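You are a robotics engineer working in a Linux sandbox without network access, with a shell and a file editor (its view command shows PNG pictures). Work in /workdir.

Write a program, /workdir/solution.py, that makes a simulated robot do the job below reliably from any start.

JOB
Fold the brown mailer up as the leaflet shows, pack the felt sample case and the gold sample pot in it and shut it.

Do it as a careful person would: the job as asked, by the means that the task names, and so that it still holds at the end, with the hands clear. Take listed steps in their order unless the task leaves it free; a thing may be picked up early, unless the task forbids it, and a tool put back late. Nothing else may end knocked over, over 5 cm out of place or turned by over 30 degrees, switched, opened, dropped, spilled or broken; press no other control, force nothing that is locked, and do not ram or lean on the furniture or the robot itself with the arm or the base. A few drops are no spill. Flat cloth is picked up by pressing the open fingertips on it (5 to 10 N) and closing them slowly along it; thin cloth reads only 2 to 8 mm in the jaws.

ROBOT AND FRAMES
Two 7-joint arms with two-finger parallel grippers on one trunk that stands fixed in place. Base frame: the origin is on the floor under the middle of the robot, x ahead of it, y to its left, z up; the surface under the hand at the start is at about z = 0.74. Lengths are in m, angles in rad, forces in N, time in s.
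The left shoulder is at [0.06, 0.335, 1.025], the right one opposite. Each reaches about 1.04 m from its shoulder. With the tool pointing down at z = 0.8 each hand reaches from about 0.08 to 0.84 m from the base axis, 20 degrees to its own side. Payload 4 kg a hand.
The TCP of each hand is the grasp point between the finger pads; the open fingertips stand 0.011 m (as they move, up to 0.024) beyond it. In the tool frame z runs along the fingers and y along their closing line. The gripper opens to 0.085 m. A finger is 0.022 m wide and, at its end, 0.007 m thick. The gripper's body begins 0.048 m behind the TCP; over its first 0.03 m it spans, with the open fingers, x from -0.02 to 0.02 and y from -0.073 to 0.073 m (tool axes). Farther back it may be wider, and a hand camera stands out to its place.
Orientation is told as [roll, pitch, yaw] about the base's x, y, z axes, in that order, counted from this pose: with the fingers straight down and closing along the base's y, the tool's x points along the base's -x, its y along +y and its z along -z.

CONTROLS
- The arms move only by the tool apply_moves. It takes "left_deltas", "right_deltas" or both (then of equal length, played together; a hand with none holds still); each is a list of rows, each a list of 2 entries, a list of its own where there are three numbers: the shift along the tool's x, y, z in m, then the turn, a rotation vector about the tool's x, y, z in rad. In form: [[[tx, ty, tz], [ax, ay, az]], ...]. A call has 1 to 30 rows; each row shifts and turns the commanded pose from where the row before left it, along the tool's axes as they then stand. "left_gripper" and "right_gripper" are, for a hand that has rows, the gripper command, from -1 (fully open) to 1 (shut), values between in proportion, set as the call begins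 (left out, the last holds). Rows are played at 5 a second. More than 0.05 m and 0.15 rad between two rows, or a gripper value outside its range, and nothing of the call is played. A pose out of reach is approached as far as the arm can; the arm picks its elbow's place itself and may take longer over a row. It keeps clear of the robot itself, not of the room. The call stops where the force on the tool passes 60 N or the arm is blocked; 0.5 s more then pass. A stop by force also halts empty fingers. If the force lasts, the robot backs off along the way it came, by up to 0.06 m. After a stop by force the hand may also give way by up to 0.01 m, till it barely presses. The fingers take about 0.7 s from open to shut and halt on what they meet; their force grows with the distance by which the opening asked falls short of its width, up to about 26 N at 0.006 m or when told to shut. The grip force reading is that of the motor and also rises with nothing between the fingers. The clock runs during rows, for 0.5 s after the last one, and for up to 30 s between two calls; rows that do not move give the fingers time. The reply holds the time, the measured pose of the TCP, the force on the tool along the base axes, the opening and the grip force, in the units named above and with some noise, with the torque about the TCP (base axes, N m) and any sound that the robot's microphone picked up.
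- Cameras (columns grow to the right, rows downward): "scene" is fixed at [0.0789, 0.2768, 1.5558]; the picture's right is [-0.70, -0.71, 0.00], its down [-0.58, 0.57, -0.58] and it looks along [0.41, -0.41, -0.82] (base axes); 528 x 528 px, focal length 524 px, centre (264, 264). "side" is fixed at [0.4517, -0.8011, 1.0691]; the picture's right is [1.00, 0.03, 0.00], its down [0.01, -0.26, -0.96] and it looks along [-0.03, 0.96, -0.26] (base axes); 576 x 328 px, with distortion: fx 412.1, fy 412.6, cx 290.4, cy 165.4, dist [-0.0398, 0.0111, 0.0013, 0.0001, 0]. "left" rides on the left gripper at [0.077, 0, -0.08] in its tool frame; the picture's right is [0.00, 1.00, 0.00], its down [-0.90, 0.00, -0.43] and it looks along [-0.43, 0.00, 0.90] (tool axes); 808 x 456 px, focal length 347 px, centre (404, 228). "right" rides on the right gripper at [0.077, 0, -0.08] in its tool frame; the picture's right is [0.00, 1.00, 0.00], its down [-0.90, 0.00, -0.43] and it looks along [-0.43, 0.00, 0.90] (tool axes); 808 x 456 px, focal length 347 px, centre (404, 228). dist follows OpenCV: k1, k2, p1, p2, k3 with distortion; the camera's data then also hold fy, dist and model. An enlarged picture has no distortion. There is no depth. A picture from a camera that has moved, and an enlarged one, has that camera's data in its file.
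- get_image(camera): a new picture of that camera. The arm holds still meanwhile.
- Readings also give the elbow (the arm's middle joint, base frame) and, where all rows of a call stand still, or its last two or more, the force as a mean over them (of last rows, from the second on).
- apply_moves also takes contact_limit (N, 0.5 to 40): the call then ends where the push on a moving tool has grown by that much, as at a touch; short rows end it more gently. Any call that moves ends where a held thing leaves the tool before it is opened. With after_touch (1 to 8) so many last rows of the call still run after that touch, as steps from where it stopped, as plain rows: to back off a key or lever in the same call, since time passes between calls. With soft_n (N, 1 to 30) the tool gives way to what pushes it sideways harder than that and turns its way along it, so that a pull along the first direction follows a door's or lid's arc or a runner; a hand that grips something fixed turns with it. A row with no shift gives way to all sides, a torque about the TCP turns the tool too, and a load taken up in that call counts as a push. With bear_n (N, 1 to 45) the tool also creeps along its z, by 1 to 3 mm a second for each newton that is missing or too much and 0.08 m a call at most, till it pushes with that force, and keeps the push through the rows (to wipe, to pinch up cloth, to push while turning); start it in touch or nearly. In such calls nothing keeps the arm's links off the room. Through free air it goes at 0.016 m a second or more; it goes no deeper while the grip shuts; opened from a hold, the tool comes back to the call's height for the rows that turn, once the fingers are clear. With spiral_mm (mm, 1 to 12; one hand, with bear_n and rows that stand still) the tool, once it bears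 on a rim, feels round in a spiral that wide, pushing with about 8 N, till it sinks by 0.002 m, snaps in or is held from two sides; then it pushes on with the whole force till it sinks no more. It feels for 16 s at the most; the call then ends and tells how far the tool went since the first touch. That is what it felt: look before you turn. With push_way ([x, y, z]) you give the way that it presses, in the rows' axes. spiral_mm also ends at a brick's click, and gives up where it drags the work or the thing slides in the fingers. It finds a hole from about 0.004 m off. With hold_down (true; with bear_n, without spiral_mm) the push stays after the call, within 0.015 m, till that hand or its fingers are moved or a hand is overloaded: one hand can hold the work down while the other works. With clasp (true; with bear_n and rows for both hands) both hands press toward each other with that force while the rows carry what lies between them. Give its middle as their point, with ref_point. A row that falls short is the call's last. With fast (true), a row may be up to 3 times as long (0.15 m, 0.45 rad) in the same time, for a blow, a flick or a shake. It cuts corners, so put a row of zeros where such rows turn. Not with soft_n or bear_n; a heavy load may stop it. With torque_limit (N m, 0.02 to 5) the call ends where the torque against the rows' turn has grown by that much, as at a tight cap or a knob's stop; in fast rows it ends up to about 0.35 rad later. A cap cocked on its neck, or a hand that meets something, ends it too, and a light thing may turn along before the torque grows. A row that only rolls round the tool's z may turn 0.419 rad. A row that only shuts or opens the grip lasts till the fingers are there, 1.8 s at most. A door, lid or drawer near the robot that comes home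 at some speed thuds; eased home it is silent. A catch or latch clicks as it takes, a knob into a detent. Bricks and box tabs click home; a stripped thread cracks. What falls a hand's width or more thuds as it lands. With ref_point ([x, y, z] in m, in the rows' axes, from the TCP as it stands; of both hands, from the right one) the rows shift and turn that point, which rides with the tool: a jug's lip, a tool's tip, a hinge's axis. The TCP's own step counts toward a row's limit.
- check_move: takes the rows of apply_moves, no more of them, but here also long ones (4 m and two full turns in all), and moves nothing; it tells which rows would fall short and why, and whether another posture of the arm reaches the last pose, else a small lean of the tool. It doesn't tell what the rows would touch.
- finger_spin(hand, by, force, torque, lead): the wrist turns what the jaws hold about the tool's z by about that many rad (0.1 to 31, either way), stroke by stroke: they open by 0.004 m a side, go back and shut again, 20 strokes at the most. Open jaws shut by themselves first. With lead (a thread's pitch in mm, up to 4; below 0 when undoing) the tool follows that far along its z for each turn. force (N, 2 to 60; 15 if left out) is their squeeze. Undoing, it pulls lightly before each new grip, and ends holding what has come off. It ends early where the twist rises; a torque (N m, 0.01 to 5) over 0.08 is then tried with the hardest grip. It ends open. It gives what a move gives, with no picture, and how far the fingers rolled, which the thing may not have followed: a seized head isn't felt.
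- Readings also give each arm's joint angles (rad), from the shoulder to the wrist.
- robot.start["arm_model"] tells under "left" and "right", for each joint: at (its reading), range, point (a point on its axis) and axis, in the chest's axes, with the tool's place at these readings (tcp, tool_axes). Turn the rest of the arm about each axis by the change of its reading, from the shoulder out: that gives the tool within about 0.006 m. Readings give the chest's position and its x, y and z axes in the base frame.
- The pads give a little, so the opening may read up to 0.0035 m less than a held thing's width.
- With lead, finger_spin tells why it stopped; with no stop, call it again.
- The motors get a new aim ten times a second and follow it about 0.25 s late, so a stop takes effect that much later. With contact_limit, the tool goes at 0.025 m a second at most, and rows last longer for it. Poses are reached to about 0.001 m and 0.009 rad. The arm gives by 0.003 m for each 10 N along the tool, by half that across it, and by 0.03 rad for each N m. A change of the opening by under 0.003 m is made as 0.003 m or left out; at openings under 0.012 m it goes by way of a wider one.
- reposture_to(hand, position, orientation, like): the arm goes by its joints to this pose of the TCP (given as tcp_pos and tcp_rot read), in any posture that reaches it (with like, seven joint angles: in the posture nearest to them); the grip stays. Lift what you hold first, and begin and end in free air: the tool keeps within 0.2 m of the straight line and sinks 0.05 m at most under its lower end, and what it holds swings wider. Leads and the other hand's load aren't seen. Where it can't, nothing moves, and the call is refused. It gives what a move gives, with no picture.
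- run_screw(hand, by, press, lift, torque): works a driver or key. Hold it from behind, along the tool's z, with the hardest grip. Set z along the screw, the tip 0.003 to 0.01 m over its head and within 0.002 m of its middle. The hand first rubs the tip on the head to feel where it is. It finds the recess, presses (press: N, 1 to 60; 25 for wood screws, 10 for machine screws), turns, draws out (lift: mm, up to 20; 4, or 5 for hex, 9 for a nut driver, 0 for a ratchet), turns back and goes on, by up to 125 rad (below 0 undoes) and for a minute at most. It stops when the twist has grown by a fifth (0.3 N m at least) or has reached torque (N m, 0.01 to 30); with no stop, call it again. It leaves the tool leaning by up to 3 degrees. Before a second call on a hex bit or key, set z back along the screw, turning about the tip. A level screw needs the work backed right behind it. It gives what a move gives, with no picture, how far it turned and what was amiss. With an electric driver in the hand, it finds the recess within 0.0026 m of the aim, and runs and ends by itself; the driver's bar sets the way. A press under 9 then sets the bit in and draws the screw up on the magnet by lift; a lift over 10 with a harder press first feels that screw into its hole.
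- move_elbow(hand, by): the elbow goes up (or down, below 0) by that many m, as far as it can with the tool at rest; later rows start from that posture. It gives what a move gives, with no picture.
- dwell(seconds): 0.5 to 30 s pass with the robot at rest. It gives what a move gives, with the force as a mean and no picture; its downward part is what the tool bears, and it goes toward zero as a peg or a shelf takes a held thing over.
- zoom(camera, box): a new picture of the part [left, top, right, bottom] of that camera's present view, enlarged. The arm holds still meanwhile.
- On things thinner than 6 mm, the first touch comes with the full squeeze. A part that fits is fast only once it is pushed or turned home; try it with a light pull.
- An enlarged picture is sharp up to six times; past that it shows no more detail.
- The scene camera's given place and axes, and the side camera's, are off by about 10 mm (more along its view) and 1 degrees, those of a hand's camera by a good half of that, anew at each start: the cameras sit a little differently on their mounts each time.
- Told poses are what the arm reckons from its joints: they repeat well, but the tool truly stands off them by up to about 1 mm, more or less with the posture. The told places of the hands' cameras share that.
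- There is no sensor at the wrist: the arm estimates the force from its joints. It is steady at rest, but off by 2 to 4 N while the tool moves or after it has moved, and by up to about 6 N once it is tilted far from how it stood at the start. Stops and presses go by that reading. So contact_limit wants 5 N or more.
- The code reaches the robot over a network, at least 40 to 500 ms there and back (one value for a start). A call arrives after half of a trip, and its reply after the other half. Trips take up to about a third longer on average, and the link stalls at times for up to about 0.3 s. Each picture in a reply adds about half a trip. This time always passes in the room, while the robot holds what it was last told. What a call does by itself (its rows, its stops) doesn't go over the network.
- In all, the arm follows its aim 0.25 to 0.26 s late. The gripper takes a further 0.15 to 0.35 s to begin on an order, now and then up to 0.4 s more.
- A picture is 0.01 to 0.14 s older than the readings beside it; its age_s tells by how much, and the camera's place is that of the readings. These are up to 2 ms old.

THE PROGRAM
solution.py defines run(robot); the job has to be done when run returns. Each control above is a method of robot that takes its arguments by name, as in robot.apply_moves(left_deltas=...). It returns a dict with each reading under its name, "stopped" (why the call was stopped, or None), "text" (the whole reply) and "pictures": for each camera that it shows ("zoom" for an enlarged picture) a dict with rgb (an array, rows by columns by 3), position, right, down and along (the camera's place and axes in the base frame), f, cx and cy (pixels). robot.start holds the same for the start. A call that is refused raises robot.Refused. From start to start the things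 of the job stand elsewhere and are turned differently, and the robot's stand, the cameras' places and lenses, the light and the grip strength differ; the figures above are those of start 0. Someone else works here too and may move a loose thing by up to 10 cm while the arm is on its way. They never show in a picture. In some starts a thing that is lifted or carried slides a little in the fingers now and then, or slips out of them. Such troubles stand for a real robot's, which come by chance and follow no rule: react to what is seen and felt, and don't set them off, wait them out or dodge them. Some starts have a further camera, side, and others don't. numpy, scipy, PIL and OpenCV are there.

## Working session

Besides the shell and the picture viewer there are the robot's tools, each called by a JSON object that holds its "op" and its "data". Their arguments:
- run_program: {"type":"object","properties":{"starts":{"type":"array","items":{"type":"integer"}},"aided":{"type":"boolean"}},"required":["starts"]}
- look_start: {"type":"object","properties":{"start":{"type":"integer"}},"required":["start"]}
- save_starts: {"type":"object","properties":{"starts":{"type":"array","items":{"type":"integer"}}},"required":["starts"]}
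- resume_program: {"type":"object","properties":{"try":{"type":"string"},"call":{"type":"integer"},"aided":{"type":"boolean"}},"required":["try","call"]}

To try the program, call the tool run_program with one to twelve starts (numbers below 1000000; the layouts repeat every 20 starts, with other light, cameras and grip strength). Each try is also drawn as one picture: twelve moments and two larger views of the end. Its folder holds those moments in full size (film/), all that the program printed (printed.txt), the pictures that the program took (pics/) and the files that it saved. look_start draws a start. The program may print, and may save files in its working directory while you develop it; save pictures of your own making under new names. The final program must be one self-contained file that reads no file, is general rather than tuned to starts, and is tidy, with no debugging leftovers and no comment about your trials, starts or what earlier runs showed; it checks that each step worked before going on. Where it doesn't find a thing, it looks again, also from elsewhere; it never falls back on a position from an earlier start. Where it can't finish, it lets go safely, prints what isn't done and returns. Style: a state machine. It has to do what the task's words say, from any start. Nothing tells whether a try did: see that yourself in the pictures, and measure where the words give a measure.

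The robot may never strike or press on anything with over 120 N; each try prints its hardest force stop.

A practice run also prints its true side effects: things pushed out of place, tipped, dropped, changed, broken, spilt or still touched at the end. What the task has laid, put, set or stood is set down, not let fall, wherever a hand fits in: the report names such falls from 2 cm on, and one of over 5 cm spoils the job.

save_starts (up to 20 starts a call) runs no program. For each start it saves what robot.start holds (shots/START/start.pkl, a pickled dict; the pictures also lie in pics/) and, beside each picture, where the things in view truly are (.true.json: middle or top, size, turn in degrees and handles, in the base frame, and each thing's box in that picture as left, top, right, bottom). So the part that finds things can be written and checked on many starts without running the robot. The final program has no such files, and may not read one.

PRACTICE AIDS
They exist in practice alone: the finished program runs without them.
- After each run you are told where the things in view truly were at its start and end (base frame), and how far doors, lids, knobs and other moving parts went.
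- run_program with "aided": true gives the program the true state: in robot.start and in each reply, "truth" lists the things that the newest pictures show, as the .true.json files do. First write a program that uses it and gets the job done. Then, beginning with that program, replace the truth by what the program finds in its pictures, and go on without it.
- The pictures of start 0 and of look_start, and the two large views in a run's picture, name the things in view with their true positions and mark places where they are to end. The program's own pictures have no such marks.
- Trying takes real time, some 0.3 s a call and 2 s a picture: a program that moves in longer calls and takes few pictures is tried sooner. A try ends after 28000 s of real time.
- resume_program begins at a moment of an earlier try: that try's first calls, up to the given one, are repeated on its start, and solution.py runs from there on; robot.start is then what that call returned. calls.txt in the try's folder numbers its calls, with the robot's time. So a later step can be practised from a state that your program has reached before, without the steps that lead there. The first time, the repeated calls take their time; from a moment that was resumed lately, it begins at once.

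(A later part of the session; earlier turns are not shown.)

```bash
cd /workdir; cat dev/job.py
```

```text
# ---------------------------------------------------------------- the job

class Item:
    """A thing to pack: how to find it, its width in the fingers, and its place and the hand's spin in the tray."""

    def __init__(self, name, find, width, radius, spot, spin):
        self.name, self.find, self.width, self.radius, self.spot, self.spin = name, find, width, radius, spot, spin
        self.round = radius == width / 2
        self.pose, self.hand, self.laid = None, None, False


GRIP_Z = 5                       # of the fingertips over a thing's underside
WAYPOINT = 228, -45              # beside the tray, where a hand can roll freely
LOOKOUTS = (((150, -20, 265), FRONT, (10, -5)), ((165, 20, 265), BACK, (15, -12)), ((180, 30, 265), OUTWARD, (0, 0)),
            ((260, 150, 265), BACK, (0, 0)), ((280, -40, 265), BACK, (-5, -15)))
HAND_BALLS = [(82, 0, 112, 20), (60, 30, 165, 25), (60, -30, 165, 25), (-44, 0, 115, 18), (0, 0, 140, 40),
              (0, 62, 60, 16), (0, -62, 60, 16), (0, 58, 95, 16), (0, -58, 95, 16)]
SPRUNG_SIDE = {"outer": 49, "top": 40, "inner": 66}       # rolled in, but let go before its tabs have clicked
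FINISHED_SIDE = {"outer": 90, "top": 88, "inner": 92, "front ear": 90, "back ear": 90}


class Job:
    """The state machine. Each state looks first, does what is left of its step and checks the result."""

    def __init__(self, robot):
        self.robot, self.arms = robot, Arms(robot)
        self.folder, (self.left, self.right) = Folder(self.arms), self.arms.hands
        self.cameras = {hand: Camera() for hand in self.arms.hands}
        self.case = Item("felt sample case", find_case, 42, 36, (27, 0), -110)
        self.pot = Item("gold sample pot", find_pot, 44, 22, (37, 0), -142)
        self.angles, self.latched, self.carrying = dict.fromkeys(PANELS, 0), set(), None
        self.folded = set()                              # the creases whose sweep went all the way
        self.in_work = self.upset = ()                  # the creases being folded, and those to gauge anew after trouble
        self.chart = self.first = self.second = None
        left, right = self.arms.hands
        self.states = {  # state: (what it does, the state to go on from after trouble)
            "find the things": (self.survey, None),
            "make room": (self.make_room, None),
            "square the blank": (self.square, None),
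            "loosen the front wall": (self.loosen_front, "square the blank"),
            "raise the back wall": (self.raise_back, None),
            "move the blank to the work place": (lambda: self.shift(self.second), None),
            "raise the front wall": (self.raise_front, None),
            "fold the right ears in": (lambda: self.fold_ears(right), "raise the front wall"),
            "roll the right wall in": (lambda: self.fold_side(right), "raise the front wall"),
            "fold the left ears in": (lambda: self.fold_ears(left), None),
            "roll the left wall in": (lambda: self.fold_side(left), "fold the left ears in"),
            "pack the felt sample case": (lambda: self.pack(self.case), None),
            "pack the gold sample pot": (lambda: self.pack(self.pot), "pack the felt sample case"),
            "stand the lid up": (self.stand_lid_up, None),
            "fold the wings in": (self.fold_wings, None),
            "bend the tuck flap": (self.bend_tuck, None),
            "shut the lid": (self.shut, "stand the lid up")}

    def run(self):
        names, troubles = list(self.states), {}
        state = names[0]
        while state is not None:
            action, fallback = self.states[state]
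            try:
                action()
                state = (names + [None])[names.index(state) + 1]
            except (Trouble, self.robot.Refused) as trouble:
                print(f"Trouble at '{state}': {trouble}")
                troubles[state] = troubles.get(state, 0) + 1
                self.retreat()
                self.upset = self.in_work
                if troubles[state] > 4:
                    print("Not done:", ", ".join(names[names.index(state):]) + ".")
                    return
                state = fallback or state
        print("Done: the mailer is folded, packed and shut.")

    def both(self, value):
        return dict.fromkeys(self.arms.hands, value)

    # -- looking

    def look(self, *hands):
        return [View(self.robot.get_image(camera=hand.name)["pictures"][hand.name], self.cameras[hand], hand.pads())
                for hand in hands or self.arms.hands]

    def look_from(self, frame, lookout):
        self.arms.travel({hand: hand.place(frame, *lookout, width=OPEN) for hand in self.arms.hands}, self.both(OPEN))
        return self.look()

    def track(self, views, unsure):
        """Fits the mailer to these pictures; tells whether the fit is sound."""
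        last, fits, unsure = self.folder.frame.pose, [], list(dict.fromkeys([*self.upset, *unsure]))
        for pose in last, search(views, self.angles, last, (120, 120, 36)):
            angles = gauge(views, pose, self.angles, unsure)
            loose = {name: 1.5 if name.split()[0] in self.latched and "wing" not in name else 5 for name in angles if angles[name]}
            fits.append(Fit(views, pose, angles, loose))
            if fits[0].sound and fits[0].bare < 0.01:
                break
        fit = max(fits, key=lambda fit: cover(views, fit.pose, fit.angles))
        if fit.sound:
            self.folder.frame, self.angles, self.upset = table_frame(fit.pose), fit.angles, ()
        return fit.sound

    def locate(self, *unsure):
        """Finds the mailer and the angles of these creases, from elsewhere if need be."""
        if self.track(self.look(), unsure):
            return
        if self.folder.holder or self.folder.clamper or self.carrying:
            raise Trouble("the mailer is not as expected")
        self.rise()
        frame, views = square_frame(*self.folder.frame.pose[:2]), []
        for lookout in LOOKOUTS[1:]:
            views += self.look_from(frame, lookout)
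            if self.track(views, unsure) or self.track(views, [name for name in PANELS if self.angles[name] or name in unsure]):
                return
        raise Trouble("the mailer is not in sight")

    def spot(self, item, views):
        """Takes a thing's pose from the nearest picture that shows it; tells whether one did."""
        finds = [(np.linalg.norm(view.position - [*pose[:2], TABLE]), view, pose) for view in views if (pose := item.find(view)) is not None]
        if finds:
            _, view, item.pose = min(finds, key=lambda find: find[0])
            if self.in_tray(item) and (pose := item.find(view, CARD)) is not None:
                item.pose = pose
        return bool(finds)

    def seek(self, item):
        self.rise()
        frame = square_frame(*self.folder.frame.pose[:2])
        if not any(self.spot(item, self.look_from(frame, LOOKOUTS[k])) for k in (4, 3, 1, 2, 0)):
            raise Trouble(f"the {item.name} is not in sight")

    def in_tray(self, item):
        return bool(self.latched) and (abs(self.folder.frame.local([*item.pose[:2], TABLE])[:2]) < (HALF_X, HALF_Y)).all()

    # -- getting ready and getting out

    def ready(self, stations, *unsure):
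        """Parks the hands, finds the mailer and, if it has strayed, brings it back to the work place."""
        self.in_work = unsure or self.in_work
        self.folder.park(stations)
        self.locate(*unsure)
        movable = self.angles["back"] > 70 and self.angles["lid"] < 15 and not self.folder.holder
        if movable and self.strayed(self.second, 35, 10):
            self.shift(self.second)
        self.folder.park(stations)

    def strayed(self, goal, distance, angle):
        miss = self.folder.frame.pose - goal.pose
        return np.hypot(*miss[:2]) > distance or abs(miss[2]) > angle

    def expect(self, what, least):
        """Checks that these creases stand at these angles at least."""
        self.locate(*least)
        if any(self.angles[name] < angle for name, angle in least.items()):
            raise Trouble(f"{what} did not stay")

    def rise(self):
        """Takes both hands straight up, over the lid's height, and out to their sides."""
        frame = square_frame(*self.folder.frame.pose[:2])
        self.arms.travel({hand: hand.shifted(z=max(0, 255 - hand.tip_in(frame)[2])) for hand in self.arms.hands})
        for hand in self.arms.hands:
            self.folder.unflip(hand)
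            spin = np.clip(hand.spin_in(frame), OUTWARD, FRONT)
            self.arms.travel({hand: hand.place(frame, (150 if spin > -135 else 200, -50, 255), spin)})

    def retreat(self):
        """Sets down what is carried, lets go of the mailer and takes the hands clear."""
        self.folder.holder = self.folder.clamper = None
        for step in self.set_down, *(lambda hand=hand: self.let_go(hand) for hand in self.arms.hands), self.rise:
            try:
                step()
            except (Trouble, self.robot.Refused) as trouble:
                print("Trouble in letting go:", trouble)

    def let_go(self, hand):
        hand.aim = hand.pose.copy()
        if hand.opening > 1.3 and hand.width < max(30, hand.opening - 2):
            self.arms.move({hand: [hand.aim] * 2}, {hand: np.clip(hand.opening + 8, 30, OPEN)})
        if hand.tip_in(self.folder.frame)[2] < 230:
            self.arms.travel({hand: hand.drawn_back(50)}, step=20)

    def set_down(self):
        """Lowers a carried thing till it touches, and lets go of it."""
        if self.carrying:
            item, self.carrying = self.carrying, None
            hand = item.hand
            self.arms.move({hand: hand.shifted(z=GRIP_Z - 6 - hand.tip_in(self.folder.frame)[2])}, step=3, contact_limit=6)
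            self.arms.move({hand: [hand.aim] * 3}, {hand: min(max(item.width, hand.opening) + 8, OPEN)})
            self.arms.travel({hand: hand.shifted(z=25)}, step=15)

    # -- the blank

    def survey(self):
        frame = square_frame(430, np.clip((self.left.pose[1] + self.right.pose[1]) / 2, -50, 40))
        self.folder.frame, views = frame, self.look()
        self.arms.raise_elbow()
        for count, lookout in enumerate(LOOKOUTS):
            views += self.look_from(frame, lookout)
            if count == 1:
                self.arms.reposture(self.left)
            if count >= 2:
                for camera in self.cameras.values():
                    camera.learn_card([view for view in views if view.camera is camera])
                for view in views:
                    view.forget()
                fit = Fit(views, search(views[-6:], {}, (450, 20, -90), (160, 240, 180)), {}, {}, list(self.cameras.values()))
                if fit.sound and all([self.spot(item, views) for item in (self.case, self.pot)]):
                    self.folder.frame = table_frame(fit.pose)
                    self.chart = Chart(views, fit.pose, [self.case.pose, self.pot.pose])
                    self.first, self.second = self.chart.places()
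                    return
        raise Trouble("the mailer, the case and the pot are not all in sight")

    def make_room(self, margin=10):
        """Sets aside what lies where the blank will go."""
        swept = self.chart.swept(self.folder.frame.pose, self.first, self.second)
        for item, other in (self.pot, self.case), (self.case, self.pot):
            if swept[self.chart.index(item.pose[:2])] < item.radius + margin:
                hand = self.pick(item, self.second)
                goal = self.chart.parking(swept, item.pose, item.radius, other.pose, hand)
                self.arms.travel({hand: hand.shifted(*(goal - item.pose[:2]))}, step=20)
                self.check_grip(item)
                self.set_down()
                self.arms.travel({hand: hand.shifted(z=90)}, {hand: 76})
                item.pose[:2] = goal
                self.spot(item, self.look(hand))
                self.rise()

    def square(self):
        """Slides the blank to its first place and makes sure that nothing has got in its way meanwhile."""
        self.shift(self.first)
        self.rise()
        views = self.look_from(self.first, LOOKOUTS[3])
        for item in self.case, self.pot:
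            self.spot(item, views)
        self.make_room(-5)

    def shift(self, goal):
        """Brings the mailer to this place."""
        for _ in range(7):
            if self.latched:
                self.folder.park(self.both(AT_BACK))
            elif self.right.tip_in(self.folder.frame)[2] > 200 or self.angles["back"] > 20:
                self.folder.park(self.both(BESIDE), square_frame(*self.folder.frame.pose[:2]))
            self.locate()
            if not self.strayed(goal, 15, 4):
                return
            if self.latched:
                self.folder.carry(self.right, goal)
            elif self.angles["back"] > 20:
                self.folder.slide(goal, [((-180, -15), (180, -15))])
            else:
                self.folder.slide(goal, [((-120, 10), (120, 10)), ((0, -85), (0, 155))])
        raise Trouble("the mailer does not get to its place")

    def hold_flat(self):
        if not self.folder.holder:
            self.ready(self.both(BESIDE))
            if self.strayed(self.first, 25, 8):
                self.shift(self.first)
                self.ready(self.both(BESIDE))
        self.folder.hold(self.left, (5, 80), OUTWARD, (20, 0), OPEN, 42)
        self.locate()

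    def loosen_front(self):
        for push in PUSHES[:2]:
            self.hold_flat()
            self.folder.loosen_front(self.right, push)
            self.angles["front"] = 20
            self.ready({self.right: BESIDE}, "front")
            if self.angles["front"] > 14:
                return
        self.first = square_frame(max(self.first.origin[0] - 22, 300), self.first.origin[1])
        raise Trouble("the front wall does not come off the table")

    def raise_back(self):
        if not self.folder.holder:
            self.ready(self.both(BESIDE), "back", "tuck")
        for push in PUSHES:
            if self.angles["back"] < 35:
                self.hold_flat()
                if self.folder.swing_lid(self.right, self.left, push):
                    self.angles.update(back=56, tuck=12, lid=1)
                self.locate("back", "tuck")
        if self.angles["back"] < 35:
            raise Trouble("the lid does not come off the table")
        for radius in CREASE_AT:
            self.folder.hold_side(self.left)
            self.folder.back_wall(self.right, self.tuck_edge(), radius)
            self.angles.update({"back": 89, "tuck": 5, "left back ear": -37, "right back ear": -37})
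            self.expect("the back wall", {"back": 70})
            if self.angles["back"] > 86:
                return

    def raise_front(self):
        self.ready({self.right: BESIDE, self.left: AT_FRONT}, "front")
        for radius in CREASE_AT:
            if self.angles["front"] > (76 if self.angles["right front ear"] > 0 else 84):
                return
            self.folder.hold_base(self.left, (50, 24), (14, -17))
            self.locate()
            self.folder.front_wall(self.right, radius)
            self.angles.update({"front": 91, "left front ear": -43, "right front ear": -43})
            self.folder.park({self.right: BESIDE})
            self.expect("the front wall", {"front": 70})

    def hold_for(self, hand, station, *unsure):
        """Has the other hand hold the base down, while this one waits beside the mailer."""
        holder = self.arms.other(hand)
        if self.folder.holder is not holder:
            self.ready({hand: station, holder: AT_FRONT}, *unsure)
        self.folder.hold_base(holder)
        self.ready({hand: station}, *unsure)

    def fold_ears(self, hand):
        back, front = hand.name + " back ear", hand.name + " front ear"
        if self.angles[hand.name + " outer"] > 22 or hand.name + " top" in self.folded:
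            return
        self.hold_for(hand, BESIDE, back, front)
        for ear, sweep in (back, self.folder.back_ear), (front, self.folder.front_ear):
            if ear not in self.folded or self.angles[ear] < 15:
                sweep(hand)
                self.angles[ear] = 70
                self.folded.add(ear)
                self.folder.unflip(hand)
        self.folder.park({hand: AT_BACK})
        self.expect("an ear", {back: 15, front: 15})

    def raise_side(self, hand):
        outer, top, inner = (f"{hand.name} {name}" for name in ("outer", "top", "inner"))
        if self.angles[top] < 25 and self.angles[outer] > 22:
            self.folder.flatten_side(hand)
            self.angles[outer] = 10
        for push in PUSHES:
            if self.angles[outer] <= 22 and self.folder.raise_side(hand, push):
                self.angles.update({outer: 40, top: 37, inner: 11})
            elif self.angles[outer] <= 22:
                self.hold_for(hand, AT_BACK, inner)
        if self.angles[outer] <= 22:
            raise Trouble("the side wall does not come off the table")

    def fold_side(self, hand):
        def named(angles):
            return {f"{hand.name} {name}": angle for name, angle in angles.items()}
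        self.folded -= {hand.name + " back ear", hand.name + " front ear"}
        self.hold_for(hand, AT_BACK, *named(SPRUNG_SIDE))
        if hand.name + " top" not in self.folded:
            self.raise_side(hand)
        self.folder.roll_side(hand)
        if hand.opening < 28:
            self.folded.add(hand.name + " top")
            self.angles.update(named(SPRUNG_SIDE))
        if not self.folder.seat_tabs(hand, self.arms.other(hand), not self.latched):
            raise Trouble("the tabs did not click")
        self.angles.update(named(FINISHED_SIDE), back=88, front=88)
        self.latched.add(hand.name)

    # -- the things

    def over(self, item, spin, z):
        """The pose of the item's hand over it. The hand leans a little toward its camera."""
        lean = turn([0, 0, spin - FRONT])[:2, :2] @ [0, -6]
        return item.hand.place(square_frame(*item.pose[:2]), (0, 0, z), spin, lean, width=item.width)

    def grip_spin(self, item, opening, liked):
        """The hand's spin, of those that fit the thing, that keeps clearest of all around it."""
        other = self.pot if item is self.case else self.case
        solids = solids_at(self.folder.frame.pose, self.angles)
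        around = np.array([a + t * (b - a) for solid in solids for a in solid[::2] for b in solid[1::2] for t in np.linspace(0, 1, 9)])
        around = np.vstack([around[around[:, 2] > TABLE + 6], [(*(other.pose[:2] + other.radius * np.array([cos(a), sin(a)])), TABLE + 12) for a in range(0, 360, 20)]])
        balls = np.array(HAND_BALLS + [(0, k * (opening / 2 + 5), z, 10) for k in (1, -1) for z in (5, 20, 35)])

        def cost(spin):
            pose = self.over(item, spin, GRIP_Z)
            points = pose[:3] + (balls[:, :3] * [1, 1, -1] + [0, 0, 15]) @ tool_axes(pose).T
            gaps = np.linalg.norm(points[:, None] - around, axis=2).min(1) - balls[:, 3]
            rooms = self.chart.room_at(points) - balls[:, 3]
            return 0.05 * abs(spin - liked) + np.clip(8 - gaps, 0, None).sum() + 0.1 * np.clip(8 - rooms, 0, 40).sum()
        along = item.hand.side * item.pose[2] + 90
        return min(range(-390, -99, 15) if item.round else [s for s in along + 180 * np.arange(-4, 3) if -400 < s < -95], key=cost)

    def route(self, item, frame, spin, z):
        """From beside the tray to a thing, round the tray's walls and lid."""
        x, y = frame.local([*item.pose[:2], TABLE])[:2] * [item.hand.side, 1]
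        corners = [] if self.in_tray(item) or not self.latched else [WAYPOINT, (max(x, WAYPOINT[0]), y)]
        end = self.over(item, spin, z)
        return [np.r_[item.hand.place(frame, (*corner, 0), spin)[:2], end[2:]] for corner in corners] + [end]

    def pick(self, item, frame):
        """Looks at a thing from above till it lies where it was seen, grips it and lifts it a little."""
        for _ in range(6):
            inside = self.in_tray(item)
            hand = item.hand = item.hand if inside and item.hand else self.left if item.pose[1] > frame.origin[1] else self.right
            floor, opening = (CARD, item.width + 11) if inside else (0, 76)
            spin, seen = self.grip_spin(item, opening, item.spin if inside else INWARD), item.pose.copy()
            path = self.route(item, frame, spin, 110)
            if np.linalg.norm((path[-1] - hand.aim)[:3]) < 110:
                path = path[-1:]
            self.arms.travel({hand: [np.r_[path[0][:2], max(hand.aim[2], path[0][2]), hand.aim[3:]]] + path}, {hand: 76})
            if not self.spot(item, self.look(hand)):
                self.seek(item)
                continue
            turned = 0 if item.round else abs((item.pose[2] - seen[2] + 90) % 180 - 90)
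            if np.linalg.norm((item.pose - seen)[:2]) < 5 and turned < 4 and not self.draw_clear(item, spin):
                break
        else:
            raise Trouble(f"the {item.name} does not lie still in sight")
        spin += 0 if item.round else hand.side * ((item.pose[2] - seen[2] + 90) % 180 - 90)
        item.laid = inside
        self.arms.travel({hand: self.over(item, spin, 70 if inside else 36)}, {hand: opening})
        if not self.arms.move({hand: self.over(item, spin, floor + GRIP_Z)}, step=5, contact_limit=8):
            raise Trouble(f"the fingers meet something beside the {item.name}")
        self.arms.move({hand: [hand.aim] * 4}, {hand: 0})
        self.carrying = item
        self.arms.move({hand: hand.shifted(z=9)}, step=5)
        self.check_grip(item)
        self.folder.note("picked")
        return hand

    def draw_clear(self, item, spin):
        """A thing that lies too near a wall for the fingers is drawn away by a fingertip on its top. Tells whether it was."""
        hand, other, inside, place = item.hand, self.arms.other(item.hand), self.in_tray(item), self.place_of(item)
        if not self.latched or (self.near_spot(item, 9) if inside else (abs(place) > (HALF_X + 75, HALF_Y + 60)).any()):
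            return False
        x, y = item.spot + 5 * np.tanh((item.spot - place) / 8) if inside else (HALF_X + 105, min(place[1], -10))
        way = self.folder.frame.world((hand.side * x, y, 0))[:2] - item.pose[:2]
        if inside:
            self.folder.clamp(other)
        self.arms.move({}, {hand: 0})
        self.arms.travel({hand: self.over(item, spin, 36) + np.r_[7 * way / np.linalg.norm(way), 0, 0, 0, 0]})
        if self.arms.touch(hand, 24):
            self.arms.move({hand: [hand.shifted(z=-2), hand.shifted(*way, -2)]}, step=7)
            item.pose[:2] += way
        self.folder.note("drawn")
        self.arms.travel({hand: hand.shifted(z=95)}, step=25)
        if inside:
            self.folder.release(other)
            self.locate()
        return True

    def place_of(self, item):
        """Where a thing lies in the mailer's frame, with x toward its hand's side."""
        return self.folder.frame.local([*item.pose[:2], TABLE])[:2] * [item.hand.side, 1]

    def near_spot(self, item, within):
        return abs(self.place_of(item) - item.spot).max() < within

    def check_grip(self, item):
        if abs(item.hand.opening - item.width) > 4:
            self.carrying = item if item.hand.opening > 8 else None
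            raise Trouble(f"the {item.name} is not in the fingers")

    def pack(self, item):
        self.ready(self.both(AT_BACK))
        self.spot(item, self.look())
        if item.laid and self.near_spot(item, 11):
            return
        hand = self.pick(item, self.folder.frame)
        lean = turn([0, 0, item.spin - FRONT])[:2, :2] @ [0, -6]

        def pose(x, y, z):
            return self.folder.at(hand, (x, y, z), item.spin, lean, width=item.width)
        if not self.in_tray(item):
            spin = hand.spin_in(square_frame(0, 0))
            self.arms.travel({hand: self.route(item, self.folder.frame, spin, 26)[::-1] + [pose(*WAYPOINT, 26)]}, step=25)
            self.check_grip(item)
            self.locate()
            self.arms.travel({hand: [pose(205, -25, 35), pose(160, -15, 84), pose(*item.spot, 84)]}, step=30)
            self.check_grip(item)
        self.arms.move({hand: pose(*item.spot, CARD + GRIP_Z + 10)}, step=20)
        self.check_grip(item)
        self.set_down()
        item.laid = True
        self.arms.travel({hand: pose(*item.spot, 85)}, step=20)
        self.arms.travel({hand: pose(*item.spot, 120)}, {hand: 76})
        item.pose[:2] = hand.pose[:2]
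        if not (self.spot(item, self.look(hand)) and self.near_spot(item, 11)):
            raise Trouble(f"the {item.name} does not lie at its place")

    # -- the lid

    def tuck_edge(self):
        """The y and z of the tuck flap's free edge."""
        return slabs(self.angles)[list(PANELS).index("tuck")][3, 1:]

    def stand_lid_up(self):
        """A lid whose tuck flap has missed the tray stays half open, and has to start afresh."""
        self.ready(self.both(ABOVE), "lid", "tuck")
        if 15 < self.angles["lid"] < 65:
            self.folder.park({self.right: AT_BACK})
            self.folder.stand_lid_up(self.left, self.right, self.tuck_edge())
            self.angles["lid"] = -5
            self.ready(self.both(ABOVE), "lid", "tuck")
            if self.angles["lid"] > 15:
                raise Trouble("the lid did not stay up")

    def fold_wings(self):
        wings = {hand: hand.name + " wing" for hand in (self.right, self.left)}
        self.ready(self.both(ABOVE), *wings.values())
        for hand, wing in wings.items():
            if wing not in self.folded or self.angles[wing] < 45:
                self.ready(self.both(AT_BACK))
                self.folder.clamp(self.arms.other(hand))
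                self.folder.fold_wing(hand)
                self.angles[wing] = 92
                self.folded.add(wing)
        self.folder.park(self.both(ABOVE))
        self.expect("a wing", dict.fromkeys(wings.values(), 45))

    def bend_tuck(self):
        self.ready(self.both(ABOVE), "lid", "tuck")
        if self.angles["tuck"] < 30:
            self.ready({self.left: AT_BACK})
            self.folder.clamp(self.left)
            tuck = slabs(self.angles)[list(PANELS).index("tuck")].mean(0)
            self.folder.fold_tuck(self.right, np.degrees(np.arctan2(tuck[1] - HALF_Y, tuck[2] - WALL)))
            self.angles.update(tuck=45, lid=-8)
            self.folder.park(self.both(ABOVE))
            self.expect("the tuck flap", {"tuck": 30})

    def shut(self):
        if self.angles["lid"] < 65:
            self.ready({self.left: AT_BACK, self.right: ABOVE})
            way_back = self.folder.back_stop(self.left)
            self.track(self.look(self.right), ())
            self.folder.shut_lid(self.right, self.left)
            self.arms.travel({self.left: way_back})
        self.check_lid(65)
        if not self.folder.press_lid(self.right):
            raise Trouble("the lid does not go home")
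        self.check_lid(78)

    def check_lid(self, least):
        """Takes the lid for sprung half open unless the pictures show it down this far."""
        self.angles.update(lid=48, tuck=55)
        self.ready(self.both(ABOVE), "lid", "tuck")
        if self.angles["lid"] < least:
            raise Trouble("the lid did not stay shut")


def run(robot):
    Job(robot).run()
```

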